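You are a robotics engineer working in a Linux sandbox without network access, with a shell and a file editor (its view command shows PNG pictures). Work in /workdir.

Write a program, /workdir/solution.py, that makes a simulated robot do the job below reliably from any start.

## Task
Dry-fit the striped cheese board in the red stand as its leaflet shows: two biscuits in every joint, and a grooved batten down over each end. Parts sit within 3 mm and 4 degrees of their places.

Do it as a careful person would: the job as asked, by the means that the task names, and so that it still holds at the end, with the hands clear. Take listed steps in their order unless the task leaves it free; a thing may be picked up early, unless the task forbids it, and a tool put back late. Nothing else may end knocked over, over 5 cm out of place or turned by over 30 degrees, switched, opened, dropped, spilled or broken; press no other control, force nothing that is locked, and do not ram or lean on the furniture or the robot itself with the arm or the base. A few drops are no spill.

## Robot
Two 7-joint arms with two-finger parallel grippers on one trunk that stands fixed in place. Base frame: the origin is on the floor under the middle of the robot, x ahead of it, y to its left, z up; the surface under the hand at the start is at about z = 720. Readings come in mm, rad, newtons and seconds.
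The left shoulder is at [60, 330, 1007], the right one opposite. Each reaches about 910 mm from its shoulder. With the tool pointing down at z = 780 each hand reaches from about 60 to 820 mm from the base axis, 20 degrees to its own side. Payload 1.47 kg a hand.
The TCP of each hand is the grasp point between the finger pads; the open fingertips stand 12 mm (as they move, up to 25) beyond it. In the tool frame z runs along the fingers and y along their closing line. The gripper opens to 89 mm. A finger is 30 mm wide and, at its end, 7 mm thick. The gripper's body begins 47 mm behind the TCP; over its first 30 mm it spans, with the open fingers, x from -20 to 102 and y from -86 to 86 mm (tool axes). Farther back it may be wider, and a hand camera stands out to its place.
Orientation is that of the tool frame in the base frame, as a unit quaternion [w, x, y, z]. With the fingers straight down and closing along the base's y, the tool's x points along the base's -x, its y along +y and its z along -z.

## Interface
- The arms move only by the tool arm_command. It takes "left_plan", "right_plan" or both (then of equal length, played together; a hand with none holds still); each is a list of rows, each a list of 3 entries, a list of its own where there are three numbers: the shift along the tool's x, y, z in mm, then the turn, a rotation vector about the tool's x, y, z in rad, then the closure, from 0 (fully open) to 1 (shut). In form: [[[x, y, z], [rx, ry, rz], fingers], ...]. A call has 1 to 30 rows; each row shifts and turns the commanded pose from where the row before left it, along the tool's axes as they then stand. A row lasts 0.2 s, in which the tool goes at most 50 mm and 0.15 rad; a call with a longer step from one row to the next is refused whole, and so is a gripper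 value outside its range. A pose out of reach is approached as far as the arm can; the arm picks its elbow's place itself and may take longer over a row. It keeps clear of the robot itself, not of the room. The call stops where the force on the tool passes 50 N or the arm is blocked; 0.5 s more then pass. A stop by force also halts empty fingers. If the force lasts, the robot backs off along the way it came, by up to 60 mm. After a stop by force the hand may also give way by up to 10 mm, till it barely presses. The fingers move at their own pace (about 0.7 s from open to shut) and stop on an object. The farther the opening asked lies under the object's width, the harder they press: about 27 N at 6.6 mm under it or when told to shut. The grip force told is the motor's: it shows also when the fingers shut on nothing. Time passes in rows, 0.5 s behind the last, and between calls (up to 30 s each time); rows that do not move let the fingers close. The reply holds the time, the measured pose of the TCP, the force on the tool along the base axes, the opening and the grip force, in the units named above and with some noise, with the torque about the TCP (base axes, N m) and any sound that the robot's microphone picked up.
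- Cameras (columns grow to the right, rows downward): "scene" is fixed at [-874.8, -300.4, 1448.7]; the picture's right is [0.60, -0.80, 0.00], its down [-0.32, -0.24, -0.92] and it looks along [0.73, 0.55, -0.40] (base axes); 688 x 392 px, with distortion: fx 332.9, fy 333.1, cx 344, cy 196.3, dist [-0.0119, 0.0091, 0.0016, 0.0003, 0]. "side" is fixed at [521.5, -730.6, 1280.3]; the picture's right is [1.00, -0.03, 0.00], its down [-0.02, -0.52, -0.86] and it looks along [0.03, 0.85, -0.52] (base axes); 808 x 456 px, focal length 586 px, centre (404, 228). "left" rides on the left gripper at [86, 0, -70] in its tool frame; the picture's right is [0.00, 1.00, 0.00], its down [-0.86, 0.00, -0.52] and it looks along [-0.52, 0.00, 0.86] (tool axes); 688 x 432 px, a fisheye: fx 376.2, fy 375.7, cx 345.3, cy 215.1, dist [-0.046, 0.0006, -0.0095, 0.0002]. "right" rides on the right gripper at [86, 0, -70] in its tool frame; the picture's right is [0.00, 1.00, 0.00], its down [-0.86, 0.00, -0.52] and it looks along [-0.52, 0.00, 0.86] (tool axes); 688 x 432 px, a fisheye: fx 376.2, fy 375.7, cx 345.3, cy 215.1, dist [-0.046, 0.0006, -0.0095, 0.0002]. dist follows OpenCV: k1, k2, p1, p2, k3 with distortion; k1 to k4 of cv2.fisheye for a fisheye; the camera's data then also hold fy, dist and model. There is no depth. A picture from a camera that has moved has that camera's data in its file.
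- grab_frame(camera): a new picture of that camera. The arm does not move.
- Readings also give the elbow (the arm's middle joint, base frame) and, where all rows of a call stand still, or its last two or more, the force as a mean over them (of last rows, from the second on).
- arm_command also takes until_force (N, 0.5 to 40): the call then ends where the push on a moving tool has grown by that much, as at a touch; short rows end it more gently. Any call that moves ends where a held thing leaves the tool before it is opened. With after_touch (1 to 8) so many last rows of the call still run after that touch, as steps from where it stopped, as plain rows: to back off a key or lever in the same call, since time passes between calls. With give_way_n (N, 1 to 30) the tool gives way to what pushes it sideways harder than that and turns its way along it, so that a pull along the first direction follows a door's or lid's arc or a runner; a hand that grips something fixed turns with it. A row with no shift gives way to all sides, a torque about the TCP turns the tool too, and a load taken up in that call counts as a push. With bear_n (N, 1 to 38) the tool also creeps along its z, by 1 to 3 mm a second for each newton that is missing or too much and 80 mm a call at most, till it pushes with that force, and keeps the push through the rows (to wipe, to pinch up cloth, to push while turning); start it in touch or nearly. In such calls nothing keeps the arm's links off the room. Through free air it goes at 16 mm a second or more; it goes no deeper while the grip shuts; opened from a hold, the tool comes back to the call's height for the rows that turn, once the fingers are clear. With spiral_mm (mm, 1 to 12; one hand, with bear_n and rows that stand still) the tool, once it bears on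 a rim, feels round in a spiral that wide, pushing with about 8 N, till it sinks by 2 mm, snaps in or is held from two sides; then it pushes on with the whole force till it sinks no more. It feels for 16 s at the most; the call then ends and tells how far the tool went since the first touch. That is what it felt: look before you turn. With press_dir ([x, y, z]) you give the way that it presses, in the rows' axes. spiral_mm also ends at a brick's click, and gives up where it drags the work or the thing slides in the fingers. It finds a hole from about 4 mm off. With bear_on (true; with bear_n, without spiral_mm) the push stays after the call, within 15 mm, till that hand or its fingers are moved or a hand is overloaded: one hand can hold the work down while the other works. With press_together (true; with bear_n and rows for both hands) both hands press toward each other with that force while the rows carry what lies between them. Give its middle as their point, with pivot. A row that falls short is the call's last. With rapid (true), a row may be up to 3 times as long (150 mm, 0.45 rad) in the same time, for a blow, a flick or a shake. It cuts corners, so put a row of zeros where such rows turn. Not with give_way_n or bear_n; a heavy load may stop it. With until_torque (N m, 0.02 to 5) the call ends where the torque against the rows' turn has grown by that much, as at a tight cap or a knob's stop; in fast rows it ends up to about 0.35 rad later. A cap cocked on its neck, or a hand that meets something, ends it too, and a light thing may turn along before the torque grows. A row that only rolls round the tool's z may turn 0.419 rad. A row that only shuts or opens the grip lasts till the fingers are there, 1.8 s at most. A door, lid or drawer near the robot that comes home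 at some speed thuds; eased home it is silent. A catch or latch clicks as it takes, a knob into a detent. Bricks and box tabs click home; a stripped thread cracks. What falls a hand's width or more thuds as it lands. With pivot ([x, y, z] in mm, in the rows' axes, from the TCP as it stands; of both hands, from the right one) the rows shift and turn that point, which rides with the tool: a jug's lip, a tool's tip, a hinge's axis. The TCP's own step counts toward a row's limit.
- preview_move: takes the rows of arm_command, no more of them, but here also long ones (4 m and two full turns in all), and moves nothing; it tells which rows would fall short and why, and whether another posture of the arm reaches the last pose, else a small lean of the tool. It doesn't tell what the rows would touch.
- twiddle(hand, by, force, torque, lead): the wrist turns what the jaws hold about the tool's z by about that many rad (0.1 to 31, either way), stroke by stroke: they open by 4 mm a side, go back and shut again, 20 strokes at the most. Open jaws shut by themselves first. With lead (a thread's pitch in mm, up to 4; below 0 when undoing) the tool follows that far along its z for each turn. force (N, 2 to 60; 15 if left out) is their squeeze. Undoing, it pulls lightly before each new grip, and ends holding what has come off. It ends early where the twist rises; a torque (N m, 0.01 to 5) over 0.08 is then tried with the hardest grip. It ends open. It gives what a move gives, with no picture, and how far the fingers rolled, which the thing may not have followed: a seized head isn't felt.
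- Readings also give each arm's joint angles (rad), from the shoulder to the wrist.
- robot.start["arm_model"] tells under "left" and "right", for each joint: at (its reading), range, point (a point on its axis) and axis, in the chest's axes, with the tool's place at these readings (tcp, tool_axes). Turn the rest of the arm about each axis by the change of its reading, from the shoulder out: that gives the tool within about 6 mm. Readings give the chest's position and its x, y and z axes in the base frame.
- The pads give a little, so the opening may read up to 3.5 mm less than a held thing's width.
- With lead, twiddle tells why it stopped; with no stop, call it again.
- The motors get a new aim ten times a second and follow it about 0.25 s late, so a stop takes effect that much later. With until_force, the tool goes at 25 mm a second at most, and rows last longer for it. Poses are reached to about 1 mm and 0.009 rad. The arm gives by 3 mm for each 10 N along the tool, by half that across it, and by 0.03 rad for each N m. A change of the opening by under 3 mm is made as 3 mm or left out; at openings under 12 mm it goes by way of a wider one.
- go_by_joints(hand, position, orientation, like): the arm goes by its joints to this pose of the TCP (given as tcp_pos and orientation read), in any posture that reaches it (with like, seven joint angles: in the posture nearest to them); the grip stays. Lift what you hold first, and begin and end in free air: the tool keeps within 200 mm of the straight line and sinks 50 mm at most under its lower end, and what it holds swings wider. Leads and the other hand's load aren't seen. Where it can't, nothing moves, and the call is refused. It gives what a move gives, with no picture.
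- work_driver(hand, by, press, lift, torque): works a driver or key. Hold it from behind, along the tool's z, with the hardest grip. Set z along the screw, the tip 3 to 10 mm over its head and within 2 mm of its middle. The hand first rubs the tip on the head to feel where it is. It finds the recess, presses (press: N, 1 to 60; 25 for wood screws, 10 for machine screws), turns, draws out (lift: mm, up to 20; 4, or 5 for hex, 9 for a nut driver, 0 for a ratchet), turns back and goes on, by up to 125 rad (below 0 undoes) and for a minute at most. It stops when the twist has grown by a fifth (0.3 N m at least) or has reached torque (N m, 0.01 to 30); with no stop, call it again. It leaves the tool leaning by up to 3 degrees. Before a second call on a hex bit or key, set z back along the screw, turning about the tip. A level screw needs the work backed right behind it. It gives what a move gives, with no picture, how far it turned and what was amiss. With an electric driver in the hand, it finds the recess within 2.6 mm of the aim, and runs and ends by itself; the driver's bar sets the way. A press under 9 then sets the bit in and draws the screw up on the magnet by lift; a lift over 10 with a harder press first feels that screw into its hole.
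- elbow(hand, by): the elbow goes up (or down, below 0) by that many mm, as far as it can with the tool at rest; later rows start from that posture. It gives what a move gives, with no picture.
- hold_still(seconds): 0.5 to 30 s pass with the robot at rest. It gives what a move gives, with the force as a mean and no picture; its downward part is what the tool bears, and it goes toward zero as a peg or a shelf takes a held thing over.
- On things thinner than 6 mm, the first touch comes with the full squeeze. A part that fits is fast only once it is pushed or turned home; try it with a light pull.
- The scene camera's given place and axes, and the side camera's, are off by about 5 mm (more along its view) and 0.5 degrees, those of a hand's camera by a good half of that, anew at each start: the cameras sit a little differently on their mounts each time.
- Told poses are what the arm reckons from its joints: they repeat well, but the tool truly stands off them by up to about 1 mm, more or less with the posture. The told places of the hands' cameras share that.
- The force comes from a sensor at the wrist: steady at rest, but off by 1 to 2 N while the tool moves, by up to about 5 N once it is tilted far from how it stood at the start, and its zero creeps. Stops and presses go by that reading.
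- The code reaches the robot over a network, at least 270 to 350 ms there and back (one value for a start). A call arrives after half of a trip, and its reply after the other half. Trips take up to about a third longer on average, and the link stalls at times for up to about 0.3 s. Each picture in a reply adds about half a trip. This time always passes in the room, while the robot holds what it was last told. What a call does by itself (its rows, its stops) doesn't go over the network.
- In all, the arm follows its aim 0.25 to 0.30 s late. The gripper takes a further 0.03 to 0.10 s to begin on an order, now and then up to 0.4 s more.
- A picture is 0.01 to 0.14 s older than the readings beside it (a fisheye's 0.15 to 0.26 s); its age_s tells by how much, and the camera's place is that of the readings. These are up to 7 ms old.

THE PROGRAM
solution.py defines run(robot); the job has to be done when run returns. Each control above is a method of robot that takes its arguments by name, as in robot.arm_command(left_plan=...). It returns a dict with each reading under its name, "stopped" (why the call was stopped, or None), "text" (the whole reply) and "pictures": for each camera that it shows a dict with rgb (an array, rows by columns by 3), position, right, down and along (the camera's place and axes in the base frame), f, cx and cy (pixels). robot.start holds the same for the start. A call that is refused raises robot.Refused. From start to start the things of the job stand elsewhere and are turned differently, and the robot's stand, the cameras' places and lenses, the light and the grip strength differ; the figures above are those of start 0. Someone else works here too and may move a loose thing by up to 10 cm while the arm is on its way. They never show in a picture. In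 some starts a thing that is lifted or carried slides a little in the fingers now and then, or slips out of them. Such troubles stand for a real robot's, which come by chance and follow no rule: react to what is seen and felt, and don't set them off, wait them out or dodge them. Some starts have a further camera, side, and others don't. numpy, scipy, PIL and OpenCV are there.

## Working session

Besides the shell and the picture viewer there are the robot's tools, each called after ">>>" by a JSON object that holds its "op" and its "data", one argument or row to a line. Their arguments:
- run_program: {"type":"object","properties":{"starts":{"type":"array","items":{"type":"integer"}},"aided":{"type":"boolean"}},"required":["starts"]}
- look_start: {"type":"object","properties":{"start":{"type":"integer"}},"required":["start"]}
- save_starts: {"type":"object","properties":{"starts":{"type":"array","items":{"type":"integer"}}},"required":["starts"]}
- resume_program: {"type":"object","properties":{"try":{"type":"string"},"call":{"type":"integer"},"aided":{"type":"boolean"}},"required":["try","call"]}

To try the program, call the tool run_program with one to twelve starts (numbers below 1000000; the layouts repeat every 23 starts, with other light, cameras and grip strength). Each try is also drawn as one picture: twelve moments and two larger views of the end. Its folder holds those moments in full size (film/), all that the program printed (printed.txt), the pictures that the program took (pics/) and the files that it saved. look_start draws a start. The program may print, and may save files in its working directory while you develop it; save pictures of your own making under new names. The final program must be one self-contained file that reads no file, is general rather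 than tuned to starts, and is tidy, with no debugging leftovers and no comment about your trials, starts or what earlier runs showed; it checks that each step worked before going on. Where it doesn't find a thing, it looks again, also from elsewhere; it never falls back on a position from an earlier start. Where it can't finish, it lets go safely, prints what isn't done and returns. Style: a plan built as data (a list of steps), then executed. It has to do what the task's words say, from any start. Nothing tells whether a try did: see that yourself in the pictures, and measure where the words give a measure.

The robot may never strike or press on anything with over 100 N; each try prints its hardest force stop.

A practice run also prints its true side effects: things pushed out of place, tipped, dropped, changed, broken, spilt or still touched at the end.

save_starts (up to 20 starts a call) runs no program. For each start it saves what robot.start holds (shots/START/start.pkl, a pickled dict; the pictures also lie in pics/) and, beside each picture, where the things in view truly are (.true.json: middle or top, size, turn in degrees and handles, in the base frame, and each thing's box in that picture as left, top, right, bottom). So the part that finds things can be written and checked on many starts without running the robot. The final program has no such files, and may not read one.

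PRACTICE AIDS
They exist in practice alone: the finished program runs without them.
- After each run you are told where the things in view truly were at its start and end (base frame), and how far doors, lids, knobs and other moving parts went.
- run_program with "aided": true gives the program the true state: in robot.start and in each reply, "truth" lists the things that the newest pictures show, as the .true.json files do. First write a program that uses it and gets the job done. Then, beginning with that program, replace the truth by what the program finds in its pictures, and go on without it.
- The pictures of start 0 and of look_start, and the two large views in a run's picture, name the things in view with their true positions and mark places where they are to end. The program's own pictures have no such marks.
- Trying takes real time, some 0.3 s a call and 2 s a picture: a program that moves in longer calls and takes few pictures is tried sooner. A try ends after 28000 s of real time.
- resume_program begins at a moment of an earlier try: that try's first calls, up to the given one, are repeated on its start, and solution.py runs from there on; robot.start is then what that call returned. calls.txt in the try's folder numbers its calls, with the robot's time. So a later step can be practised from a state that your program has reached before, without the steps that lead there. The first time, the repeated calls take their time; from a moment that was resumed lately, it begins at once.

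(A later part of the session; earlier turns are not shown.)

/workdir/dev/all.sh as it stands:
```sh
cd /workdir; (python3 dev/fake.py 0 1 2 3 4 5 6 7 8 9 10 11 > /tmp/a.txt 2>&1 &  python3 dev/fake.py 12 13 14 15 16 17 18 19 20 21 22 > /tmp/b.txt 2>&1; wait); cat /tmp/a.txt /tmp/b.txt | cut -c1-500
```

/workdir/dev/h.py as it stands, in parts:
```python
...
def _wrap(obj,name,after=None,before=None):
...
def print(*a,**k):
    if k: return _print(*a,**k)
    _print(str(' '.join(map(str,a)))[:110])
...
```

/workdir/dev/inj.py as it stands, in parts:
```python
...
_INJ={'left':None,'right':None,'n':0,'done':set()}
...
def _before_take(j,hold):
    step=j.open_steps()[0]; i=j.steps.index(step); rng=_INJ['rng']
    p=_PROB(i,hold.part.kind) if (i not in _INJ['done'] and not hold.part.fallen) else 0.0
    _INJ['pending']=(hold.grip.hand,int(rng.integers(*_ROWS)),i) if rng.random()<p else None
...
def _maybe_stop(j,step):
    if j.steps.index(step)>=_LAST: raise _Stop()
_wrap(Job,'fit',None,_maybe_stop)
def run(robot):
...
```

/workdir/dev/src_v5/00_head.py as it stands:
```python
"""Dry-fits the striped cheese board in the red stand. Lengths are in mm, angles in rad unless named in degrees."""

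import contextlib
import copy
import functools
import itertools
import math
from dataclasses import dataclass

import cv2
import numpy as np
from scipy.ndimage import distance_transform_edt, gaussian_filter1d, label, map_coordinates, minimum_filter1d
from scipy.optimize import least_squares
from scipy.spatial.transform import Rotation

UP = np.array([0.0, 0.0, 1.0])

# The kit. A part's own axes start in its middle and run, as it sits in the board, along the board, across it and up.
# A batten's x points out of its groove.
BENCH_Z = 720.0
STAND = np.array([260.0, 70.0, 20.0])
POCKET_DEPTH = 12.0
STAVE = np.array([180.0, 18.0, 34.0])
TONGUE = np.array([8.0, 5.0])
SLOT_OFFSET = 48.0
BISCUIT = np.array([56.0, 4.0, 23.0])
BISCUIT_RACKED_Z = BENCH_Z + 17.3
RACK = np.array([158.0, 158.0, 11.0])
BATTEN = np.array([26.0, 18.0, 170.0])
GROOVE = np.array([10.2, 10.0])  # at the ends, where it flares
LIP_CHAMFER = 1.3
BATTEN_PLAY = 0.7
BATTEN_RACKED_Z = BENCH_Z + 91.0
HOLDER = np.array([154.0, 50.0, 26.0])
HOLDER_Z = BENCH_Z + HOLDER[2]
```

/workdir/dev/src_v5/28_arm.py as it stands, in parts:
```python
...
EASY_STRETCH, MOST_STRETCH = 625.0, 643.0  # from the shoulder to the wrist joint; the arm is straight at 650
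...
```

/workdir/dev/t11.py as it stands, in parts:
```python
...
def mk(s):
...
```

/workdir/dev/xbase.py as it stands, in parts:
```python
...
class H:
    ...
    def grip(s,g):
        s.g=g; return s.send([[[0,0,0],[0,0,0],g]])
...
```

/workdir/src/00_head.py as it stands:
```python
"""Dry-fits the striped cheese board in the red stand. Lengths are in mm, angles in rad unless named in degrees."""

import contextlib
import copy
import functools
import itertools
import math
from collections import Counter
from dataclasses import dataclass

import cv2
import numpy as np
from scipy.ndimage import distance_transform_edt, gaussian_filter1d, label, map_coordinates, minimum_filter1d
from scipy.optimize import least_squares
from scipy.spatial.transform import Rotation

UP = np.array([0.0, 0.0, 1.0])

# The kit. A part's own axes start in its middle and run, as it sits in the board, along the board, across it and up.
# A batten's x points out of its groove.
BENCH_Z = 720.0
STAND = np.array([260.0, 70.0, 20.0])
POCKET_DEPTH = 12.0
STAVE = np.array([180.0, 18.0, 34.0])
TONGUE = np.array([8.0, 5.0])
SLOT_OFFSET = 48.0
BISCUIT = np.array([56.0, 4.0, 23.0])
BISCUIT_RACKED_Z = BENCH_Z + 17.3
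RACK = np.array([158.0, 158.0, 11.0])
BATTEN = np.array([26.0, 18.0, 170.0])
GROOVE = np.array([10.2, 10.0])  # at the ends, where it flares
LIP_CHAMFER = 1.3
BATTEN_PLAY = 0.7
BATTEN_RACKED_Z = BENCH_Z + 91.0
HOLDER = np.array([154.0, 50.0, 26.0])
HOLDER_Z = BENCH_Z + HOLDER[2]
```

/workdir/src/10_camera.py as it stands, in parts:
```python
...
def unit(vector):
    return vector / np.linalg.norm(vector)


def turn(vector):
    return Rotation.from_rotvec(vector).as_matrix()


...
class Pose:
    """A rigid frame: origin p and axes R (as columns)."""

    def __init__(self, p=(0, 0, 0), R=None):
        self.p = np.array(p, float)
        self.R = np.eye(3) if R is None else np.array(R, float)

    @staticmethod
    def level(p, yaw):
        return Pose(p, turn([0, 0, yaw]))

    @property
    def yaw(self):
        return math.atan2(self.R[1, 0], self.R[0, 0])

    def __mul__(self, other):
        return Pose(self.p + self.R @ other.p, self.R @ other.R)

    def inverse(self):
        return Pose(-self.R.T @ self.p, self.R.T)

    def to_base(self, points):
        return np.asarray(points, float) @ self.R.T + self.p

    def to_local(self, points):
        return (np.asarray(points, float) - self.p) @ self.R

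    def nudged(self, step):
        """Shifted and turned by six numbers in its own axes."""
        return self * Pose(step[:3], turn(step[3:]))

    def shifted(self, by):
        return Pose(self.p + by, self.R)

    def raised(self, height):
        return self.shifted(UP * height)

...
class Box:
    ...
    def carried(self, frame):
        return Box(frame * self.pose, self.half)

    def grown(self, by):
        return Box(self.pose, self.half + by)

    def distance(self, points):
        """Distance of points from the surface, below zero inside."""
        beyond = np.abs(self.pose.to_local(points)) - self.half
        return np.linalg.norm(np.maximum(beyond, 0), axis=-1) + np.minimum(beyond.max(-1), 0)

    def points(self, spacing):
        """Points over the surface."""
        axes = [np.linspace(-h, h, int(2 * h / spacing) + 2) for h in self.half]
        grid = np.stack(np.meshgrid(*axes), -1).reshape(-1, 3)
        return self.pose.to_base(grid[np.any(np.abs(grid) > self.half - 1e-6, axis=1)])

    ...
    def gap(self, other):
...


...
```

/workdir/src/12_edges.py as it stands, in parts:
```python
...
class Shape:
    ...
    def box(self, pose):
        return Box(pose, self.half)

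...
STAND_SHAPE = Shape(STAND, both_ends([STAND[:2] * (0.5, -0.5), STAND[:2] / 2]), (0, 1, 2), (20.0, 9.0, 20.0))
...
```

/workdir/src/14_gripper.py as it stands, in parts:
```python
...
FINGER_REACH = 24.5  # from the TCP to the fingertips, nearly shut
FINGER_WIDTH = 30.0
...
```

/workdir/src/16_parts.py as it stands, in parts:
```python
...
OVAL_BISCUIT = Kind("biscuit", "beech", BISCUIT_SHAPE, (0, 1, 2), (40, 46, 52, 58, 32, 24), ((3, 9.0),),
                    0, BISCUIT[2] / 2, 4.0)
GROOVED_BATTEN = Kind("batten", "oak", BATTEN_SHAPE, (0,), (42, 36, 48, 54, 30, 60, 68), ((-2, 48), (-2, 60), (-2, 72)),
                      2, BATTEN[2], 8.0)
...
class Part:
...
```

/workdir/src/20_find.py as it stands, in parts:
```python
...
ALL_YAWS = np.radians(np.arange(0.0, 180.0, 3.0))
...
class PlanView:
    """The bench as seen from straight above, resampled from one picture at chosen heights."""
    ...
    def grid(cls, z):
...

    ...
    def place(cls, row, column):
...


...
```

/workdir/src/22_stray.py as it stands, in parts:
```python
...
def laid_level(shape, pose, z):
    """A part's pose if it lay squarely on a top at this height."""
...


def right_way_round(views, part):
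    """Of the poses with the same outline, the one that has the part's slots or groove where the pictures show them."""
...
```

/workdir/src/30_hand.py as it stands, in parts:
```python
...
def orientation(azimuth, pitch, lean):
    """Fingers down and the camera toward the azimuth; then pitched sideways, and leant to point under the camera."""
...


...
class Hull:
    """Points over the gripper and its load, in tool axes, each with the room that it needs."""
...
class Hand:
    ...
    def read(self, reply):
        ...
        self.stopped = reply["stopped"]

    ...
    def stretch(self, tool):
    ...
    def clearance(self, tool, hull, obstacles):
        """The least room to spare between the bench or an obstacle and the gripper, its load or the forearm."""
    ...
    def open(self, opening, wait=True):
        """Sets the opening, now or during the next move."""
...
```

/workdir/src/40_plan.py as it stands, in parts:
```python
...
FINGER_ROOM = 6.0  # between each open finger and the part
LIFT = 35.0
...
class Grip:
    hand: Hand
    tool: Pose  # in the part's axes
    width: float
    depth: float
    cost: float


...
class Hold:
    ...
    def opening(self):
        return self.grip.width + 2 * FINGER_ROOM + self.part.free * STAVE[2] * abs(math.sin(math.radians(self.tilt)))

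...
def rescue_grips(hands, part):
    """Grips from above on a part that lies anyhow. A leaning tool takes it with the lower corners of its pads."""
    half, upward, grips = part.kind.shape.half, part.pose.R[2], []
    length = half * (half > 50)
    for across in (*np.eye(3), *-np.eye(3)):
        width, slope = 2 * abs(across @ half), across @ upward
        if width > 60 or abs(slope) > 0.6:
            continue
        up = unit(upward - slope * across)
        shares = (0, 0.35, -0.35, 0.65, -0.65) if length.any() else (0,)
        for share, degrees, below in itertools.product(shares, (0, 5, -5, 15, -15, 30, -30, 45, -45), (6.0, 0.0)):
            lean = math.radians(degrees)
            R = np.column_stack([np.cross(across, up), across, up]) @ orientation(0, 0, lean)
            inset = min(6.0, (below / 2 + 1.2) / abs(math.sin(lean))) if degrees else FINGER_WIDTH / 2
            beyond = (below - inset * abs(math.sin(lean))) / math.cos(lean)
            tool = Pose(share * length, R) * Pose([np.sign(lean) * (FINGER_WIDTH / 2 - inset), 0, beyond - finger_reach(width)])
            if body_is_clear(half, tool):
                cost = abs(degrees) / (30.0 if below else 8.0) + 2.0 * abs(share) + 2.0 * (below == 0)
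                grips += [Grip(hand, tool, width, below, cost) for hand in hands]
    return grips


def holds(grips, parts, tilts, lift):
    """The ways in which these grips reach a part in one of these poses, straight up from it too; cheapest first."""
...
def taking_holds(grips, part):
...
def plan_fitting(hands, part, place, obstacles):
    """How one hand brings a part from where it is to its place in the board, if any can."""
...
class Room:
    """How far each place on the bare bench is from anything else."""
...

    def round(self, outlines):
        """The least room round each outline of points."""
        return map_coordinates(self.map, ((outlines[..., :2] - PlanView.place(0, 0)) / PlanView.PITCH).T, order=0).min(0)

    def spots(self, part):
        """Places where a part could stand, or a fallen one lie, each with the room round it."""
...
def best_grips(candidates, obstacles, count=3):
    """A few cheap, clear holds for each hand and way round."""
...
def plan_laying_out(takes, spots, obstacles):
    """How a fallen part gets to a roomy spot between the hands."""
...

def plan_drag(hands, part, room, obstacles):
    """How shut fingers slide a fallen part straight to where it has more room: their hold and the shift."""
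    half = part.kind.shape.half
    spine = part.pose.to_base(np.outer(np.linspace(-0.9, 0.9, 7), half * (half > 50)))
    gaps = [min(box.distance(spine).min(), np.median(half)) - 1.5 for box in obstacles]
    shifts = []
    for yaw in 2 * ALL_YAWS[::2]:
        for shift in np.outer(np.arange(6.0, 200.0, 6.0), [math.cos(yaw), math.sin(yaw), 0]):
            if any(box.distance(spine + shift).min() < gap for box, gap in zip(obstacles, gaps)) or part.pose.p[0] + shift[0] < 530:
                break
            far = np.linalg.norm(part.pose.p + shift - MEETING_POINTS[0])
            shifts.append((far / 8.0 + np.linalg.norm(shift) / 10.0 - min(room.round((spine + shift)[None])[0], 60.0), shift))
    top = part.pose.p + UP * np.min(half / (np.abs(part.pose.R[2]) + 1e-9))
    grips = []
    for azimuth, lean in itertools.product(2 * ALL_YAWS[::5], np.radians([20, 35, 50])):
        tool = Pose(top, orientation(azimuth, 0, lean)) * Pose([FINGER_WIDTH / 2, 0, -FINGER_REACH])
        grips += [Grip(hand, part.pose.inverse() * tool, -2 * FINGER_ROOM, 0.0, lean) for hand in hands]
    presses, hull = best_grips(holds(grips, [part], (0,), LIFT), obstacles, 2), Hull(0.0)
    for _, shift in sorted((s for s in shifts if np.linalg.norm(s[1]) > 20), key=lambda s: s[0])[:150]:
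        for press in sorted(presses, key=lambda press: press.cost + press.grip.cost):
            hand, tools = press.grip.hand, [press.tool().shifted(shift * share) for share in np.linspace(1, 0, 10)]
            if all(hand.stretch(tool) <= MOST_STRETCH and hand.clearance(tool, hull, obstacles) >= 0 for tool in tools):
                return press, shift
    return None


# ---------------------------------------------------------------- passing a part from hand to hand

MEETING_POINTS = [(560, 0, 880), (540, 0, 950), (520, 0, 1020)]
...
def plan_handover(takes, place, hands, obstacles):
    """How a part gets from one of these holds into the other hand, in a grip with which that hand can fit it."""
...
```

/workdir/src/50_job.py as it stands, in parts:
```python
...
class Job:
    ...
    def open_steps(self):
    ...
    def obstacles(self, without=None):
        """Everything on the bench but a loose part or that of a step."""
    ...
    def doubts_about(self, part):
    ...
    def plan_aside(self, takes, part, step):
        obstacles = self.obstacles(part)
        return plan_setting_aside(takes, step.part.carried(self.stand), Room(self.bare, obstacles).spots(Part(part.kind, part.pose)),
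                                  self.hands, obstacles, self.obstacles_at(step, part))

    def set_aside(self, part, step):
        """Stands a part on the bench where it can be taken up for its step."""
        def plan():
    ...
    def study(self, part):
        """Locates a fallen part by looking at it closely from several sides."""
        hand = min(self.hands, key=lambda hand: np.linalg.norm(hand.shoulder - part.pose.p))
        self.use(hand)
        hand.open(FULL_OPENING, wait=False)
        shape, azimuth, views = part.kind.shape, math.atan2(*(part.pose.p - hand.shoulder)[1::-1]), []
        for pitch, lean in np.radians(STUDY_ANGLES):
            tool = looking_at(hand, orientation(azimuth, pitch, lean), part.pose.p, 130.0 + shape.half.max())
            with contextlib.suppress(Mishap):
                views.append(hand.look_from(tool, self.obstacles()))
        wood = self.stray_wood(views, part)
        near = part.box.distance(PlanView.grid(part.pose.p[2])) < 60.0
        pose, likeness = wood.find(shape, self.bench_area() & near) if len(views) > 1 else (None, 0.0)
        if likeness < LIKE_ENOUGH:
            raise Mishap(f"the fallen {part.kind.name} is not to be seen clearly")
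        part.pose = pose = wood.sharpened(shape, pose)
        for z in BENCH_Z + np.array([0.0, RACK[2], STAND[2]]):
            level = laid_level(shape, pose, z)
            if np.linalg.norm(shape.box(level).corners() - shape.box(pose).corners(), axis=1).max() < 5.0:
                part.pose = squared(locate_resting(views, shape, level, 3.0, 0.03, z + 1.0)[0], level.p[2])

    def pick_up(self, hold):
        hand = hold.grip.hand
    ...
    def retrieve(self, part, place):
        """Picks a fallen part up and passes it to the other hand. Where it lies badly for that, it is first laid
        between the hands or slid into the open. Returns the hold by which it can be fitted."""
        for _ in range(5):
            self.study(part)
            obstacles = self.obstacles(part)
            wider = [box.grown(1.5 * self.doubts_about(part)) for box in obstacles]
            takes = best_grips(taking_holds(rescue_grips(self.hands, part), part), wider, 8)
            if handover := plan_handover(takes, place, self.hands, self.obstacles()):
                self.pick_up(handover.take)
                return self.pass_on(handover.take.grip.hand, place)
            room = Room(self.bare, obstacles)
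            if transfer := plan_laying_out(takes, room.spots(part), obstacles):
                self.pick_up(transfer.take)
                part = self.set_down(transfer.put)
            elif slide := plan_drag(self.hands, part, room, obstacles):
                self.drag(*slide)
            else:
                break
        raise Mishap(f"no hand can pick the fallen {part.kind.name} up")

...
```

```bash
cd /workdir && cat dev/t11.py | head -30; cat dev/t29.py; bash dev/all.sh | cut -c1-110
```

```text
# offline plan simulation
exec(open('/workdir/dev/env.py').read())
KINDS={k.name:k for k in(BOTTOM_STAVE,TOP_STAVE,MAPLE_STAVE,CHERRY_STAVE,OVAL_BISCUIT,GROOVED_BATTEN)}
class FR:
    start=pickle.load(open('/workdir/shots/0/start.pkl','rb'))
def desc(h):
    st=stance_of(h.tool(),0); g=h.grip
    return '%s az%d pi%d le%d t%d s%d'%(g.hand.side[0],*np.degrees(st[3:]).round(),h.tilt,max(g.hand.stretch(h.tool()),g.hand.stretch(h.tool(h.lift))))
def mk(s):
    d=pickle.load(open(f'/workdir/dev/lay{s}.pkl','rb')); j=Job(FR)
    j.stand=Pose(*d['stand']); j.rack=Box(Pose(*d['rack']),RACK/2)
    j.loose=[Part(KINDS[n],Pose(p,R),f) for n,p,R,f in d['parts']]
    j.holder=holder_of([p for p in j.loose if p.kind is GROOVED_BATTEN])
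    j.bare=d['bare'].copy()
    for p in j.loose:
        if p.free: j.bare|=p.box.distance(PlanView.grid(p.pose.p[2]))<30
    return j
def sim(s,verbose):
    j=mk(s); out=[]
    def aside(part,step):
        t=time.time(); grips=fitting_grips(j.hands,part.kind)+carrying_grips(j.hands,part)
        T=plan_setting_aside(taking_holds(grips,part),step.part.carried(j.stand),j.spots(part.kind),j.hands,j.obstacles(part),j.obstacles_at(step,part))
        if T is None: print('  CANNOT park',part.kind.name,part.pose.p); return
        print('  park',part.kind.name,part.pose.p[:2].round(),'->',T.put.part.pose.p[:2],round(np.degrees(T.put.part.pose.yaw)),'|',desc(T.take),'|',desc(T.put),'c%.1f %.1fs'%(T.cost,time.time()-t))
        j.loose.remove(part); j.loose.append(T.put.part); return T.put.part
    print('layout',s,j.stand.p[:2].round())
    for part,step in j.stave_steps()[1:]:
        if not plan_fitting(j.hands,part,step.part.carried(j.stand),j.obstacles_at(step,part)): aside(part,step)
    for step in j.steps:
        t=time.time(); k=step.part.kind; place=step.part.carried(j.stand)
__name__='x'
exec(open('/workdir/dev/t11.py').read())
rng=np.random.default_rng(1)
j=mk(0)
def st(t):
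    s=stance_of(t,0); return '%s az%d pi%d le%d'%(s[:3].round(),*np.degrees(s[3:]).round())
for step,rest,z in ((j.steps[1],turn([np.pi/2,0,0]),722),(j.steps[2],turn([np.pi/2,0,0]),722),(j.steps[3],turn([np.pi/2,0,0]),729),(j.steps[0],turn([np.pi/2,0,0]),729),(j.steps[-1],turn([0,np.pi/2,0]),733),(j.steps[-2],turn([0,-np.pi/2,0]),733),(j.steps[-1],turn([np.pi/2,0,0]),729)):
  for k in range(3):
    part=Part(step.part.kind,Pose([570,0,z],turn([0,0,rng.uniform(0,6.3)])@rest),True,True)
    obs=j.fixtures(); t=time.time()
    takes=best_grips(taking_holds(rescue_grips(j.hands,part),part),obs,8)
    H=plan_handover(takes,step.part.carried(j.stand),j.hands,obs)
    print(step.name[:14],len(takes),H and (H.take.grip.hand.side[0],H.take.grip.width,st(H.take.tool()),'| A',st(H.meeting*H.take.grip.tool),'B',st(H.meeting*H.put.grip.tool)),'%.1fs'%(time.time()-t))
The board is dry-fitted.
0 t 487 cpu 12 Jr-0.1 Pbat[570.   0.]-119 Jl-0.1
The board is dry-fitted.
1 t 471 cpu 11 Jr-0.1 Jl-0.1 Jl-0.1 Jr-0.1 Pbat[570.   0.]-119
The board is dry-fitted.
2 t 497 cpu 11 Jl-0.1 Jr-0.1 Jr-0.1 Jl-0.1 Jl-0.1 Pbat[570.  40.]59
The board is dry-fitted.
3 t 495 cpu 13 Jr-0.1 Jr-0.1 Jr-0.1 Jl-0.1 Jr-0.1 Jr-0.1 Pbat[570.  20.]-119
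The board is dry-fitted.
4 t 486 cpu 12 Jr-0.1 Jr-0.1 Pbat[570.  40.]59 Jl-0.1 Jr-0.1
The board is dry-fitted.
5 t 476 cpu 12 Jl0.7 Jr-0.1 Pbat[570.  -0.]-119
The board is dry-fitted.
6 t 489 cpu 11 Jr-0.1 Jl-0.1 Jr-0.1 Pbat[570.   0.]-119
The board is dry-fitted.
7 t 479 cpu 12 Jr-0.1 Jl-0.1 Pbat[570.  40.]59
The board is dry-fitted.
8 t 492 cpu 12 Jr-0.1 Jl-0.1 Jr-0.1 Pbat[570. -50.]-119
The board is dry-fitted.
9 t 466 cpu 10 Jr-0.1 Pbat[570.  -0.]-119
The board is dry-fitted.
10 t 507 cpu 13 Pche[600. -30.]60 Jr-0.1 Jr-0.1 Jr-0.1 Jl-0.1 Pbat[570.  -0.]-119
The board is dry-fitted.
11 t 469 cpu 11 Jr-0.1 Jr-0.1 Jr-0.1 Jr-0.1 Jr-0.1 Pbat[570.  -0.]-119
The board is dry-fitted.
12 t 485 cpu 12 Jl-0.1 Jr-0.1 Pbat[570.   0.]-119
The board is dry-fitted.
13 t 480 cpu 12 Jr-0.1 Jr-0.1 Pbat[570.  -0.]-119
The board is dry-fitted.
14 t 491 cpu 11 Jr-0.1 Jl-0.1 Pbat[570.  -0.]-119
The board is dry-fitted.
15 t 468 cpu 12 Pche[530. 210.]90 Pbat[570.  30.]59
The board is dry-fitted.
16 t 478 cpu 12 Jr-0.1 Pbat[570.  40.]59 Jl-0.1
The board is dry-fitted.
17 t 473 cpu 12 Jr-0.1 Pbat[570.  10.]-119
The board is dry-fitted.
18 t 475 cpu 12 Jr-0.1 Pbat[570.  -0.]-119
The board is dry-fitted.
19 t 541 cpu 14 Jl-0.1 Jr-0.1 Jr-0.1 Jl-0.1 Jl-0.1 Pbat[610. -80.]89 Jr-0.1 Pbat[640.   0.]29 Jl-0.1
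The board is dry-fitted.
20 t 482 cpu 12 Jr-0.1 Jl-0.1 Jl-0.1 Pbat[570.  10.]-119
The board is dry-fitted.
21 t 497 cpu 13 Pche[610.  30.]60 Jl-0.1 Jr-0.1 Pbat[570.  -0.]-119
The board is dry-fitted.
22 t 484 cpu 12 Jl-0.1 Jl-0.1 Jl-0.1 Jr-0.1 Pbat[570.   0.]-119
```

```bash
cd /workdir && cat > dev/t45.py <<'E'
# planning coverage for flat strays: t45.py seed count kindfilter
__name__='x'
exec(open('/workdir/dev/t11.py').read())
rng=np.random.default_rng(int(sys.argv[1]))
def stage(n,i):
    j=mk(n)
    for k,step in enumerate(j.steps[:i+1]):
        parts=sorted([p for p in j.loose if p.kind is step.part.kind],key=lambda p:p.pose.p[0]*(1 if p.kind is GROOVED_BATTEN else -1)); j.loose.remove(parts[0])
        if k<i: j.put_in[step]=None; j.fitted[step]=step.part
    return j,parts[0]
for _ in range(int(sys.argv[2])):
    n=rng.integers(23); i=rng.choice({'b':[1,2,4,5,7,8,10,11],'s':[0,3,6,9,12],'t':[13,14]}[sys.argv[3]]); j,src=stage(n,i); step=j.steps[i]; kind=step.part.kind; place=step.part.carried(j.stand)
    obs=j.obstacles()
    while 1:
        R=turn([0,0,rng.uniform(0,6.3)])@(turn([np.pi/2*rng.choice([1,-1]),0,0]) if kind is not GROOVED_BATTEN else turn([np.pi/2,0,0])@turn([0,0,np.pi/2*rng.integers(4)]))
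        u=rng.uniform(); p=u*src.pose.p+(1-u)*place.pose.p+rng.normal(size=3)*50
        part=Part(kind,laid_level(kind.shape,Pose(p,R),720),True,True)
        if kind is OVAL_BISCUIT:
            for b in (j.rack,STAND_SHAPE.box(j.stand)):
                if b.distance([*p[:2],b.pose.p[2]])<-8: part.pose=laid_level(kind.shape,part.pose,b.pose.p[2]+b.half[2])
        if 505<p[0]<860 and all(part.box.gap(o)>-0.01 for o in obs): break
    out='L%d s%d %s yaw%d up%d:'%(n,i,part.pose.p.round(),np.degrees(np.arctan2(*part.pose.R[1::-1,kind.shape.half.argmax()]))%180,np.abs(R[2]).argmax()); t=time.time(); ok=0
    for _ in range(5):
        takes=best_grips(taking_holds(rescue_grips(j.hands,part),part),obs,8)
        if plan_handover(takes,place,j.hands,obs+[part.box]): out+=' H'; ok=1; break
        room=Room(j.bare,obs)
        if T:=plan_laying_out(takes,room.spots(part),obs): part=T.put.part; out+=' L%s'%part.pose.p[:2].round()
        elif D:=plan_drag(j.hands,part,room,obs): part.pose=part.pose.shifted(D[1]); out+=' D%s'%D[1][:2].round()
        else: out+=' takes%d'%len(takes); break
    print('ok ' if ok else 'BAD',out,'%.0fs'%(time.time()-t),flush=True)
E
(timeout 500 python3 dev/t45.py 1 60 b > /tmp/b.txt 2>&1 & (timeout 250 python3 dev/t45.py 1 40 s > /tmp/s.txt 2>&1; timeout 250 python3 dev/t45.py 1 40 t > /tmp/t.txt 2>&1); wait); for k in b s t; do echo $k; sed -E 's/.*://; s/\[[^]]*\]//g; s/ [0-9]+s//' /tmp/$k.txt | sort | uniq -c | tr '\n' ';'; echo; grep -v "^ok" /tmp/$k.txt | sed -E 's/\. +/ /g; s/ +/ /g' | cut -c1-130; done
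```

```text
b
      1  D D D D D;      1  D D H;      3  D H;     32  H;     21  L H;      2  takes0;
BAD L2 s11 [805 -14 722.] yaw102 up1: D[ 12 -21.] D[-20 22.] D[ 16 -18.] D[-16 18.] D[ 16 -18.] 5s
BAD L18 s7 [814 29 722.] yaw152 up1: takes0 1s
BAD L14 s8 [795 -28 722.] yaw54 up1: takes0 1s
s
      4  D D D D D;      2  D H;     34  H;
BAD L22 s3 [787 244 729.] yaw91 up1: D[ -4 -36.] D[ 7 -23.] D[-7 23.] D[ 7 -23.] D[-7 23.] 5s
BAD L10 s6 [831 71 729.] yaw74 up1: D[ -4 -36.] D[-3 24.] D[ 3 -24.] D[-3 24.] D[ 3 -24.] 5s
BAD L20 s6 [823 130 729.] yaw82 up1: D[ 7 -23.] D[ -3 -24.] D[ 3 24.] D[ -3 -24.] D[ 3 24.] 5s
BAD L21 s6 [825 22 729.] yaw66 up1: D[ -7 -23.] D[ 3 24.] D[ -3 -24.] D[ 3 24.] D[ -3 -24.] 5s
t
      5  D D D D D;      1  D D D L L;      1  D H;      2  D L H;      1  D L L L L;      7  H;      9  L H;      7  L L L L L;      7  takes0;
BAD L16 s13 [779 38 733.] yaw91 up0: takes0 1s
BAD L21 s13 [ 761 -155 733.] yaw132 up0: L[590 70.] L[590 70.] L[590 70.] L[590 70.] L[590 70.] 6s
BAD L13 s13 [ 793 -205 733.] yaw13 up0: D[36 62.] L[590 50.] L[590 50.] L[590 50.] L[590 50.] 7s
BAD L10 s13 [ 790 -186 733.] yaw20 up0: L[590 10.] L[590 10.] L[590 10.] L[590 10.] L[590 10.] 7s
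BAD L0 s14 [ 846 -119 733.] yaw124 up0: D[-24 -42.] D[ 9 29.] D[-11 -34.] D[ 7 23.] D[ -7 -23.] 5s
BAD L12 s14 [ 757 -165 733.] yaw167 up0: L[590 30.] L[590 30.] L[590 30.] L[590 30.] L[590 30.] 6s
BAD L1 s14 [ 813 -112 729.] yaw97 up1: takes0 1s
BAD L4 s14 [814 -71 733.] yaw106 up0: D[-19 14.] D[ 3 24.] D[ -3 -24.] D[ 3 24.] D[ -3 -24.] 5s
BAD L5 s13 [793 -70 733.] yaw47 up0: L[590 50.] L[590 50.] L[590 50.] L[590 50.] L[590 50.] 6s
BAD L14 s14 [ 851 -142 729.] yaw97 up1: D[-53 11.] D[ 3 -24.] D[-3 24.] D[ 3 -24.] D[-3 24.] 5s
BAD L0 s13 [ 828 -163 733.] yaw145 up0: L[570 50.] L[570 50.] L[570 50.] L[570 50.] L[570 50.] 6s
BAD L21 s14 [796 -11 729.] yaw98 up1: takes0 1s
BAD L12 s14 [612 -6 733.] yaw56 up0: L[570 20.] L[570 20.] L[570 20.] L[570 20.] L[570 20.] 7s
BAD L8 s14 [793 30 729.] yaw89 up1: takes0 1s
BAD L19 s14 [836 -95 729.] yaw76 up1: takes0 1s
BAD L6 s14 [797 -44 733.] yaw103 up0: takes0 1s
BAD L9 s14 [840 57 733.] yaw88 up0: D[-45 78.] D[-11 107.] D[-29 21.] L[570 20.] L[570 20.] 5s
BAD L22 s14 [ 812 -240 733.] yaw105 up0: D[-8 72.] D[16 18.] D[-16 -18.] D[16 18.] D[-16 -18.] 5s
BAD L8 s13 [ 859 -294 733.] yaw91 up0: takes0 1s
BAD L1 s13 [ 793 -252 733.] yaw6 up0: L[590 0.] L[590 0.] L[590 0.] L[590 0.] L[590 0.] 6s
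BAD L10 s13 [ 811 -195 733.] yaw90 up0: D[17 51.] D[ 3 24.] D[-3 24.] D[ 3 24.] D[ -3 -24.] 5s
```

```bash
cd /workdir && python3 - <<'E'
def sub(p,*pairs):
    s=open(p).read()
    for a,b in pairs:
        assert a in s,(p,a); s=s.replace(a,b)
    open(p,'w').write(s)
s=open('src/40_plan.py').read(); a=s.index("def plan_drag"); b=s.index("# ---------------------------------------------------------------- passing a part")
s=s[:a]+'''def drag_shifts(part, along, room, obstacles):
    """The shifts that bring a fallen part more into the open when it is pressed this far along its length, each with
    what it gains. An end can only be pulled, and the rest then trails."""
    half = part.kind.shape.half
    length = part.pose.R @ (half * (half > 50))
    spine = part.pose.p + np.outer(np.linspace(along - 0.4 * along, along, 3) if along else np.linspace(-0.9, 0.9, 7), length)
    gaps = [min(box.distance(spine).min(), np.median(half)) - 1.5 for box in obstacles]
    for yaw in 2 * ALL_YAWS[::2]:
        way = np.array([math.cos(yaw), math.sin(yaw), 0])
        for shift in np.outer(np.arange(6.0, 200.0, 6.0), way) if along * (way @ length) > -20.0 else ():
            if any(box.distance(spine + shift).min() < gap for box, gap in zip(obstacles, gaps)) or spine[:, 0].min() + shift[0] < 520:
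                break
            gain = room.hardship(spine) - room.hardship(spine + shift) - np.linalg.norm(shift) / 15.0
            if gain > 0 and np.linalg.norm(shift) > 20:
                yield gain, shift


def pressing_holds(hands, part, along, obstacles):
    """How a corner of the shut fingers can be set on a fallen part, this far along its length."""
    half, grips = part.kind.shape.half, []
    top = part.pose.to_base(along * half * (half > 50)) + UP * np.min(half / (np.abs(part.pose.R[2]) + 1e-9))
    for azimuth, lean in itertools.product(2 * ALL_YAWS[::4], np.radians([20, 35, 50, 62])):
        tool = Pose(top, orientation(azimuth, 0, lean)) * Pose([FINGER_WIDTH / 2, 0, -FINGER_REACH])
        grips += [Grip(hand, part.pose.inverse() * tool, 0.0, 0.0, lean) for hand in hands]
    return best_grips(holds(grips, [part], (0,), LIFT), obstacles)


def plan_drag(hands, part, room, obstacles):
    """How shut fingers slide a fallen part straight to where it is easier to get: their hold and the shift."""
    options, hull = [], Hull(0.0)
    for along in (0, 0.85, -0.85) if part.kind.shape.half.max() > 50 else (0,):
        presses = sorted(pressing_holds(hands, part, along, obstacles), key=lambda press: press.cost + press.grip.cost)
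        options += [(gain, presses, shift) for gain, shift in drag_shifts(part, along, room, obstacles) if presses]
    for _, presses, shift in sorted(options, key=lambda option: -option[0]):
        for press in presses:
            hand, tools = press.grip.hand, [press.tool().shifted(shift * share) for share in np.linspace(1, 0, 10)]
            if hand.stretch(tools[0]) <= MOST_STRETCH and all(hand.clearance(tool, hull, obstacles) >= 0 for tool in tools):
                return press, shift
    return None


'''+s[b:]
open('src/40_plan.py','w').write(s)
sub('src/40_plan.py',('''    def round(self, outlines):
        """The least room round each outline of points."""
        return map_coordinates(self.map, ((outlines[..., :2] - PlanView.place(0, 0)) / PlanView.PITCH).T, order=0).min(0)
''','''    @staticmethod
    def look_up(image, points):
        return map_coordinates(image, ((points[..., :2] - PlanView.place(0, 0)) / PlanView.PITCH).T, order=0, mode="nearest")

    def round(self, outlines):
        """The least room round each outline of points."""
        return self.look_up(self.map, outlines).min(0)

    @functools.cached_property
    def detour(self):
        """How far each place is from the front of the bench between the hands, going round whatever stands on it."""
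        straight = np.linalg.norm(PlanView.grid(0.0)[..., :2] - MEETING_POINTS[0][:2], axis=-1)
        reached, detour = straight < 60.0, straight / 3.0
        for _ in range(80):
            reached = binary_dilation(reached, iterations=4, mask=self.map > 10.0)
            detour += 4 * PlanView.PITCH * ~reached
        return detour

    def hardship(self, outline):
        """How hard a part with this outline is to get."""
        return self.look_up(self.detour, outline).mean() / 6.0 - 0.7 * min(self.round(outline), 60.0)
'''),
('''        return self.grip.width + 2 * FINGER_ROOM + self.part.free * STAVE[2] * abs(math.sin(math.radians(self.tilt)))''',
'''        tipping = self.part.free * STAVE[2] * abs(math.sin(math.radians(self.tilt)))
        return self.grip.width and self.grip.width + 2 * FINGER_ROOM + tipping'''),
("    width: float\n","    width: float  # 0 for a push with shut fingers\n"),
("shares = (0, 0.35, -0.35, 0.65, -0.65) if","shares = (0, 0.35, -0.35, 0.65, -0.65, 0.85, -0.85) if"),
("30, -30, 45, -45), (6.0, 0.0))","30, -30, 45, -45, 58, -58), (6.0, 0.0))"))
sub('src/00_head.py',("from scipy.ndimage import distance","from scipy.ndimage import binary_dilation, distance"))
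sub('src/50_job.py',("near = part.box.distance(PlanView.grid(part.pose.p[2])) < 60.0","near = np.linalg.norm(PlanView.grid(part.pose.p[2]) - part.pose.p, axis=-1) < 50.0 + 1.5 * shape.half.max()"))
s=open('dev/t45.py').read()
s=s.replace("part.pose=part.pose.shifted(D[1]); out+=","part.pose=trail(part,D); out+=").replace("for _ in range(int(sys.argv[2])):",'''def trail(part,D):
    q=D[0].tool().to_base([-15,0,FINGER_REACH]); q[2]=part.pose.p[2]; c=part.pose.p; a=np.linalg.norm(q-c)
    if a<20: return part.pose.shifted(D[1])
    u0=u=unit(q-c); L=a+35
    for k in range(20): r=q-u*L; q=q+D[1]/20; u=unit(q-r)
    return Pose(q-u*a,turn(UP*np.arctan2(np.cross(u0,u)[2],u0@u))@part.pose.R)
for _ in range(int(sys.argv[2])):''').replace("up%d:'%(","up%d%s:'%(").replace("np.abs(R[2]).argmax());","np.abs(R[2]).argmax(),'+-'[int(R[2].sum()<0)]);")
s=s.replace("        if plan_handover(","        if kind is GROOVED_BATTEN and plan_fitting(j.hands,part,place,obs): out+=' F'; ok=1; break\n        if plan_handover(")
open('dev/t45.py','w').write(s)
E
cat > dev/cov.sh <<'E'
cd /workdir; (timeout 560 python3 dev/t45.py 1 40 t > /tmp/t.txt 2>&1 & (timeout 280 python3 dev/t45.py 1 40 s > /tmp/s.txt 2>&1; timeout 280 python3 dev/t45.py 1 60 b > /tmp/b.txt 2>&1); wait); for k in b s t; do echo $k; sed -E 's/.*://; s/\[[^]]*\]//g; s/ [0-9]+s//' /tmp/$k.txt | sort | uniq -c | tr '\n' ';' | tr -s ' '; echo; grep -v "^ok" /tmp/$k.txt | sed -E 's/\. +/ /g; s/ +/ /g' | cut -c1-130; done; cat /tmp/[bst].txt | sed -E 's/.* ([0-9]+)s$/\1/' | sort -n | tail -3 | tr '\n' ' '
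E
bash dev/cov.sh
```

```text
b
 3 D H; 1 D L H; 32 H; 21 L H; 3 takes0;
BAD L2 s11 [805 -14 722.] yaw102 up1-: takes0 1s
BAD L18 s7 [814 29 722.] yaw152 up1-: takes0 1s
BAD L14 s8 [795 -28 722.] yaw54 up1+: takes0 1s
s
 1 D D D H; 1 D D H; 2 D H; 35 H; 1 L H;
t
 1 D D D H; 1 D D D takes0; 2 D D H; 1 D D L H; 1 D D takes0; 2 D F; 1 D H; 2 D L H; 3 D takes0; 5 F; 10 H; 2 L F; 6 L H; 3 takes0;
BAD L16 s13 [779 38 733.] yaw91 up0+: takes0 2s
BAD L7 s14 [ 809 -122 733.] yaw141 up0-: takes0 2s
BAD L1 s14 [ 813 -112 729.] yaw97 up1+: D[ 7 -23.] D[ 4 36.] D[ -4 -36.] takes0 7s
BAD L4 s14 [814 -71 733.] yaw106 up0+: D[-18 31.] takes0 3s
BAD L21 s14 [796 -11 729.] yaw98 up1+: D[-24 0.] takes0 3s
BAD L6 s14 [797 -44 733.] yaw103 up0+: D[-24 0.] takes0 4s
BAD L22 s14 [ 812 -240 733.] yaw105 up0+: D[ 8 78.] D[-12 21.] takes0 6s
BAD L8 s13 [ 859 -294 733.] yaw91 up0-: takes0 2s
6 6 7 
```

```bash
cd /workdir && python3 - <<'E'
def sub(p,*pairs):
    s=open(p).read()
    for a,b in pairs:
        assert a in s,(p,a); s=s.replace(a,b)
    open(p,'w').write(s)
sub('src/50_job.py',('''            obstacles = self.obstacles(part)
            wider = [box.grown(1.5 * self.doubts_about(part)) for box in obstacles]
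''','''            obstacles = self.obstacles(part)
            wider = [box.grown(1.5 * self.doubts_about(part)) for box in obstacles]
            if transfer := part.kind is GROOVED_BATTEN and plan_fitting(self.hands, part, place, wider):
                self.pick_up(transfer.take)
                return transfer.put
'''),('''        """Picks a fallen part up and passes it to the other hand. Where it lies badly for that, it is first laid
        between the hands or slid into the open. Returns the hold by which it can be fitted."""''','''        """Picks a fallen part up and, unless that grip will do, passes it to the other hand. Where it lies badly for
        that, it is first laid between the hands or slid into the open. Returns the hold by which it can be fitted."""'''),
('''z + 1.0)[0], level.p[2])
''','''z + 1.0)[0], level.p[2])
        part.pose = right_way_round(wood.views, part)
'''))
sub('dev/inj.py',("step=j.open_steps()[0]; i=j.steps.index(step); rng","i=_INJ['i']; rng"),
("_wrap(Job,'fit',None,_maybe_stop)","""_fit0=Job.fit
def _fit1(j,step):
    _INJ['i']=j.steps.index(step); _maybe_stop(j,step)
    if _ONLY is None or _INJ['i'] in _ONLY: _fit0(j,step)
Job.fit=_fit1"""))
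E
cat > dev/cfg.py <<'E'

_PROB=lambda i,kind:1.0
_ROWS=(4,24); _LAST=99; _SEED=0; _ONLY=(13,14)
E
dev/build.sh dev/h.py dev/inj.py dev/cfg.py && echo ok
```

```text
ok
```

>>> {"op": "run_program", "data": {
  "starts": [2,7,8,9],
  "aided": true
}}

```text
start 2: the program ran to its end; ended at 1121 s after 432 calls; force stops 0; side effects: none; picture: runs/023_start2/film.png
truly, at the start (base frame, mm): tongued walnut stave middle [573.0, 128.0, 737.0], turned -39.0 degrees; tongued maple stave middle [609.0, 459.0, 737.0], turned 2.0 degrees; tongued cherry stave middle [609.0, 309.0, 737.0], turned -176.0 degrees; tongued maple stave middle [811.0, 144.0, 737.0], turned -62.0 degrees; tongued walnut stave middle [698.0, 386.0, 737.0], turned 19.0 degrees; oval beech biscuit middle [549.0, -96.0, 737.0], turned -90.0 degrees; oval beech biscuit middle [593.0, -96.0, 737.0], turned -90.0 degrees; oval beech biscuit middle [637.0, -96.0, 737.0], turned -90.0 degrees; oval beech biscuit middle [681.0, -96.0, 737.0], turned -90.0 degrees; oval beech biscuit middle [549.0, -184.0, 737.0], turned -90.0 degrees; oval beech biscuit middle [593.0, -184.0, 737.0], turned -90.0 degrees; oval beech biscuit middle [637.0, -184.0, 737.0], turned -90.0 degrees; oval beech biscuit middle [681.0, -184.0, 737.0], turned -90.0 degrees; grooved oak batten middle [730.0, -210.0, 811.0], turned -90.0 degrees; grooved oak batten middle [800.0, -210.0, 811.0], turned -90.0 degrees; brown mailer left inner wall middle [625.0, -504.0, 721.0], turned to 0.0 degrees (shut 90.0, open 0.0)
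truly, at the end (base frame, mm): tongued walnut stave middle [573.0, 128.0, 737.0], turned -39.0 degrees; tongued maple stave middle [609.0, 459.0, 737.0], turned 2.0 degrees; tongued cherry stave middle [609.0, 297.0, 737.0], turned -176.0 degrees; tongued maple stave middle [811.0, 144.0, 737.0], turned -62.0 degrees; tongued walnut stave middle [758.0, 393.0, 737.0], turned 19.0 degrees; oval beech biscuit middle [547.0, -95.0, 738.0], turned -90.0 degrees; oval beech biscuit middle [569.0, -18.0, 722.0], turned 49.0 degrees; oval beech biscuit middle [667.0, -151.0, 734.0], turned 91.0 degrees; oval beech biscuit middle [681.0, -96.0, 737.0], turned -90.0 degrees; oval beech biscuit middle [551.0, -195.0, 740.0], turned -86.0 degrees; oval beech biscuit middle [593.0, -184.0, 737.0], turned -90.0 degrees; oval beech biscuit middle [637.0, -184.0, 737.0], turned -90.0 degrees; oval beech biscuit middle [683.0, -186.0, 738.0], turned -90.0 degrees; grooved oak batten middle [725.0, -2.0, 813.0], turned -90.0 degrees; grooved oak batten middle [725.0, 204.0, 813.0], turned 90.0 degrees; brown mailer left inner wall middle [625.0, -504.0, 721.0], turned to 0.0 degrees (shut 90.0, open 0.0)
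truly, parts that move: brown mailer left inner wall turns from 90 (shut) to 0 (open) degrees: 0 at the start, 0 to 0 on the way, 0 at the end
fit right batten: the batten has left the right hand
fit right batten: the left hand did not get the batten (opening 17.9)
fit right batten: the left hand met something on its way down to the batten
fit right batten: the left hand did not get the batten (opening 17.9)
fit right batten: the left hand did not get the batten (opening 17.9)
fit right batten: the left hand did not get the batten (opening 17.9)
fit right batten: the batten has slid in the fingers
fit left batten: the batten has left the right hand
The board is dry-fitted.
calls 432 t 1121.1

start 7: the program ran to its end; ended at 644 s after 241 calls; force stops 0; side effects: none; picture: runs/023_start7/film.png
truly, at the start (base frame, mm): tongued walnut stave middle [822.0, 215.0, 737.0], turned 90.0 degrees; tongued maple stave middle [611.0, 363.0, 737.0], turned -5.0 degrees; tongued cherry stave middle [583.0, 74.0, 737.0], turned 75.0 degrees; tongued maple stave middle [645.0, 291.0, 737.0], turned -163.0 degrees; tongued walnut stave middle [724.0, 446.0, 737.0], turned 0.0 degrees; oval beech biscuit middle [549.0, -96.0, 737.0], turned -90.0 degrees; oval beech biscuit middle [593.0, -96.0, 737.0], turned -90.0 degrees; oval beech biscuit middle [637.0, -96.0, 737.0], turned -90.0 degrees; oval beech biscuit middle [681.0, -96.0, 737.0], turned -90.0 degrees; oval beech biscuit middle [549.0, -184.0, 737.0], turned -90.0 degrees; oval beech biscuit middle [593.0, -184.0, 737.0], turned -90.0 degrees; oval beech biscuit middle [637.0, -184.0, 737.0], turned -90.0 degrees; oval beech biscuit middle [681.0, -184.0, 737.0], turned -90.0 degrees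; grooved oak batten middle [730.0, -210.0, 811.0], turned -90.0 degrees; grooved oak batten middle [800.0, -210.0, 811.0], turned -90.0 degrees
truly, at the end (base frame, mm): tongued walnut stave middle [822.0, 215.0, 737.0], turned 90.0 degrees; tongued maple stave middle [611.0, 363.0, 737.0], turned -5.0 degrees; tongued cherry stave middle [583.0, 74.0, 737.0], turned 75.0 degrees; tongued maple stave middle [645.0, 291.0, 737.0], turned -163.0 degrees; tongued walnut stave middle [724.0, 446.0, 737.0], turned 0.0 degrees; oval beech biscuit middle [549.0, -96.0, 737.0], turned -90.0 degrees; oval beech biscuit middle [593.0, -96.0, 737.0], turned -90.0 degrees; oval beech biscuit middle [637.0, -96.0, 737.0], turned -90.0 degrees; oval beech biscuit middle [681.0, -96.0, 737.0], turned -90.0 degrees; oval beech biscuit middle [549.0, -184.0, 737.0], turned -90.0 degrees; oval beech biscuit middle [593.0, -184.0, 737.0], turned -90.0 degrees; oval beech biscuit middle [637.0, -184.0, 737.0], turned -90.0 degrees; oval beech biscuit middle [681.0, -184.0, 737.0], turned -90.0 degrees; grooved oak batten middle [725.0, -2.0, 813.0], turned -90.0 degrees; grooved oak batten middle [591.0, -507.0, 736.0], turned -90.0 degrees; brown mailer left inner wall middle [625.0, -504.0, 722.0], turned to 0.1 degrees (shut 90.0, open 0.0)
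truly, parts that move: brown mailer left inner wall turns from 90 (shut) to 0 (open) degrees: 0 at the start, 0 to 0.2 on the way, 0.1 at the end; brown mailer left front ear turns from 90 (shut) to 0 (open) degrees: -0 at the start, -0 to -0 on the way, -0 at the end
fit right batten: the batten has left the right hand
fit left batten: the batten has left the right hand
fit left batten: no batten is to be seen
fit left batten: no batten is to be seen
fit left batten: no batten is to be seen
fit left batten: no batten is to be seen
fit left batten: no batten is to be seen
fit left batten: no batten is to be seen
fit left batten: no batten is to be seen
Not done: fit left batten; see that the first batten has stayed in its place; take the hands away
calls 241 t 643.4

start 8: the program ran to its end; ended at 976 s after 370 calls; force stops 0; side effects: none; picture: runs/023_start8/film.png
truly, at the start (base frame, mm): tongued walnut stave middle [670.0, 268.0, 737.0], turned 3.0 degrees; tongued maple stave middle [590.0, 136.0, 737.0], turned 18.0 degrees; tongued cherry stave middle [584.0, -13.0, 737.0], turned -27.0 degrees; tongued maple stave middle [716.0, 211.0, 737.0], turned -7.0 degrees; tongued walnut stave middle [780.0, 353.0, 737.0], turned 1.0 degrees; oval beech biscuit middle [549.0, -196.0, 737.0], turned -90.0 degrees; oval beech biscuit middle [593.0, -196.0, 737.0], turned -90.0 degrees; oval beech biscuit middle [637.0, -196.0, 737.0], turned -90.0 degrees; oval beech biscuit middle [681.0, -196.0, 737.0], turned -90.0 degrees; oval beech biscuit middle [549.0, -284.0, 737.0], turned -90.0 degrees; oval beech biscuit middle [593.0, -284.0, 737.0], turned -90.0 degrees; oval beech biscuit middle [637.0, -284.0, 737.0], turned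 -90.0 degrees; oval beech biscuit middle [681.0, -284.0, 737.0], turned -90.0 degrees; grooved oak batten middle [730.0, -310.0, 811.0], turned -90.0 degrees; grooved oak batten middle [800.0, -310.0, 811.0], turned -90.0 degrees
truly, at the end (base frame, mm): tongued walnut stave middle [670.0, 268.0, 737.0], turned 3.0 degrees; tongued maple stave middle [590.0, 136.0, 737.0], turned 18.0 degrees; tongued cherry stave middle [584.0, -13.0, 737.0], turned -27.0 degrees; tongued maple stave middle [716.0, 211.0, 737.0], turned -7.0 degrees; tongued walnut stave middle [780.0, 353.0, 737.0], turned 1.0 degrees; oval beech biscuit middle [549.0, -196.0, 737.0], turned -90.0 degrees; oval beech biscuit middle [593.0, -196.0, 737.0], turned -90.0 degrees; oval beech biscuit middle [637.0, -196.0, 737.0], turned -90.0 degrees; oval beech biscuit middle [681.0, -196.0, 737.0], turned -90.0 degrees; oval beech biscuit middle [549.0, -284.0, 737.0], turned -90.0 degrees; oval beech biscuit middle [593.0, -284.0, 737.0], turned -90.0 degrees; oval beech biscuit middle [637.0, -284.0, 737.0], turned -90.0 degrees; oval beech biscuit middle [681.0, -284.0, 737.0], turned -90.0 degrees; grooved oak batten middle [580.0, -78.0, 733.0], turned -33.0 degrees; grooved oak batten middle [725.0, -102.0, 813.0], turned -90.0 degrees; brown mailer left inner wall middle [625.0, -604.0, 721.0], turned to 0.0 degrees (shut 90.0, open 0.0)
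truly, parts that move: brown mailer left inner wall turns from 90 (shut) to 0 (open) degrees: 0 at the start, 0 to 0 on the way, 0 at the end
fit right batten: the batten has left the right hand
fit right batten: no hand can pick the fallen batten up
fit left batten: the batten is not where it was seen
fit left batten: no hand can pick the fallen batten up
fit left batten: no hand can pick the fallen batten up
fit left batten: no hand can pick the fallen batten up
fit left batten: the batten is not where it was seen
fit left batten: no hand can pick the fallen batten up
fit left batten: no hand can pick the fallen batten up
fit left batten: no hand can pick the fallen batten up
Not done: fit left batten; see that the first batten has stayed in its place; take the hands away
calls 370 t 975.5

start 9: the program ran to its end; ended at 363 s after 147 calls; force stops 0; side effects: cheese batten0 is still touched; picture: runs/023_start9/film.png
truly, at the start (base frame, mm): tongued walnut stave middle [695.0, 393.0, 737.0], turned 2.0 degrees; tongued maple stave middle [733.0, 355.0, 737.0], turned 1.0 degrees; tongued cherry stave middle [542.0, 202.0, 737.0], turned 100.0 degrees; tongued maple stave middle [588.0, -39.0, 737.0], turned 40.0 degrees; tongued walnut stave middle [693.0, 255.0, 737.0], turned -9.0 degrees; oval beech biscuit middle [549.0, -196.0, 737.0], turned -90.0 degrees; oval beech biscuit middle [593.0, -196.0, 737.0], turned -90.0 degrees; oval beech biscuit middle [637.0, -196.0, 737.0], turned -90.0 degrees; oval beech biscuit middle [681.0, -196.0, 737.0], turned -90.0 degrees; oval beech biscuit middle [549.0, -284.0, 737.0], turned -90.0 degrees; oval beech biscuit middle [593.0, -284.0, 737.0], turned -90.0 degrees; oval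 beech biscuit middle [637.0, -284.0, 737.0], turned -90.0 degrees; oval beech biscuit middle [681.0, -284.0, 737.0], turned -90.0 degrees; grooved oak batten middle [730.0, -310.0, 811.0], turned -90.0 degrees; grooved oak batten middle [800.0, -310.0, 811.0], turned -90.0 degrees
truly, at the end (base frame, mm): tongued walnut stave middle [695.0, 393.0, 737.0], turned 2.0 degrees; tongued maple stave middle [733.0, 355.0, 737.0], turned 1.0 degrees; tongued cherry stave middle [542.0, 202.0, 737.0], turned 100.0 degrees; tongued maple stave middle [588.0, -39.0, 737.0], turned 40.0 degrees; tongued walnut stave middle [693.0, 255.0, 737.0], turned -9.0 degrees; oval beech biscuit middle [549.0, -196.0, 737.0], turned -90.0 degrees; oval beech biscuit middle [593.0, -196.0, 737.0], turned -90.0 degrees; oval beech biscuit middle [637.0, -196.0, 737.0], turned -90.0 degrees; oval beech biscuit middle [681.0, -196.0, 737.0], turned -90.0 degrees; oval beech biscuit middle [549.0, -284.0, 737.0], turned -90.0 degrees; oval beech biscuit middle [593.0, -284.0, 737.0], turned -90.0 degrees; oval beech biscuit middle [637.0, -284.0, 737.0], turned -90.0 degrees; oval beech biscuit middle [681.0, -284.0, 737.0], turned -90.0 degrees; grooved oak batten middle [558.0, 437.0, 933.0], turned 1.0 degrees; grooved oak batten middle [725.0, -103.0, 813.0], turned -90.0 degrees; brown mailer left inner wall middle [625.0, -604.0, 721.0], turned to 0.0 degrees (shut 90.0, open 0.0)
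truly, parts that move: brown mailer left inner wall turns from 90 (shut) to 0 (open) degrees: 0 at the start, 0 to 0 on the way, 0 at the end
fit right batten: the batten has left the right hand
fit left batten: the batten is not where it was seen
fit left batten: the batten has slid in the fingers
fit left batten: there is no room to put the batten down
fit left batten: there is no room to put the batten down
fit left batten: there is no room to put the batten down
fit left batten: there is no room to put the batten down
fit left batten: there is no room to put the batten down
fit left batten: there is no room to put the batten down
Not done: fit left batten; see that the first batten has stayed in its place; take the hands away
calls 146 t 362.7
```

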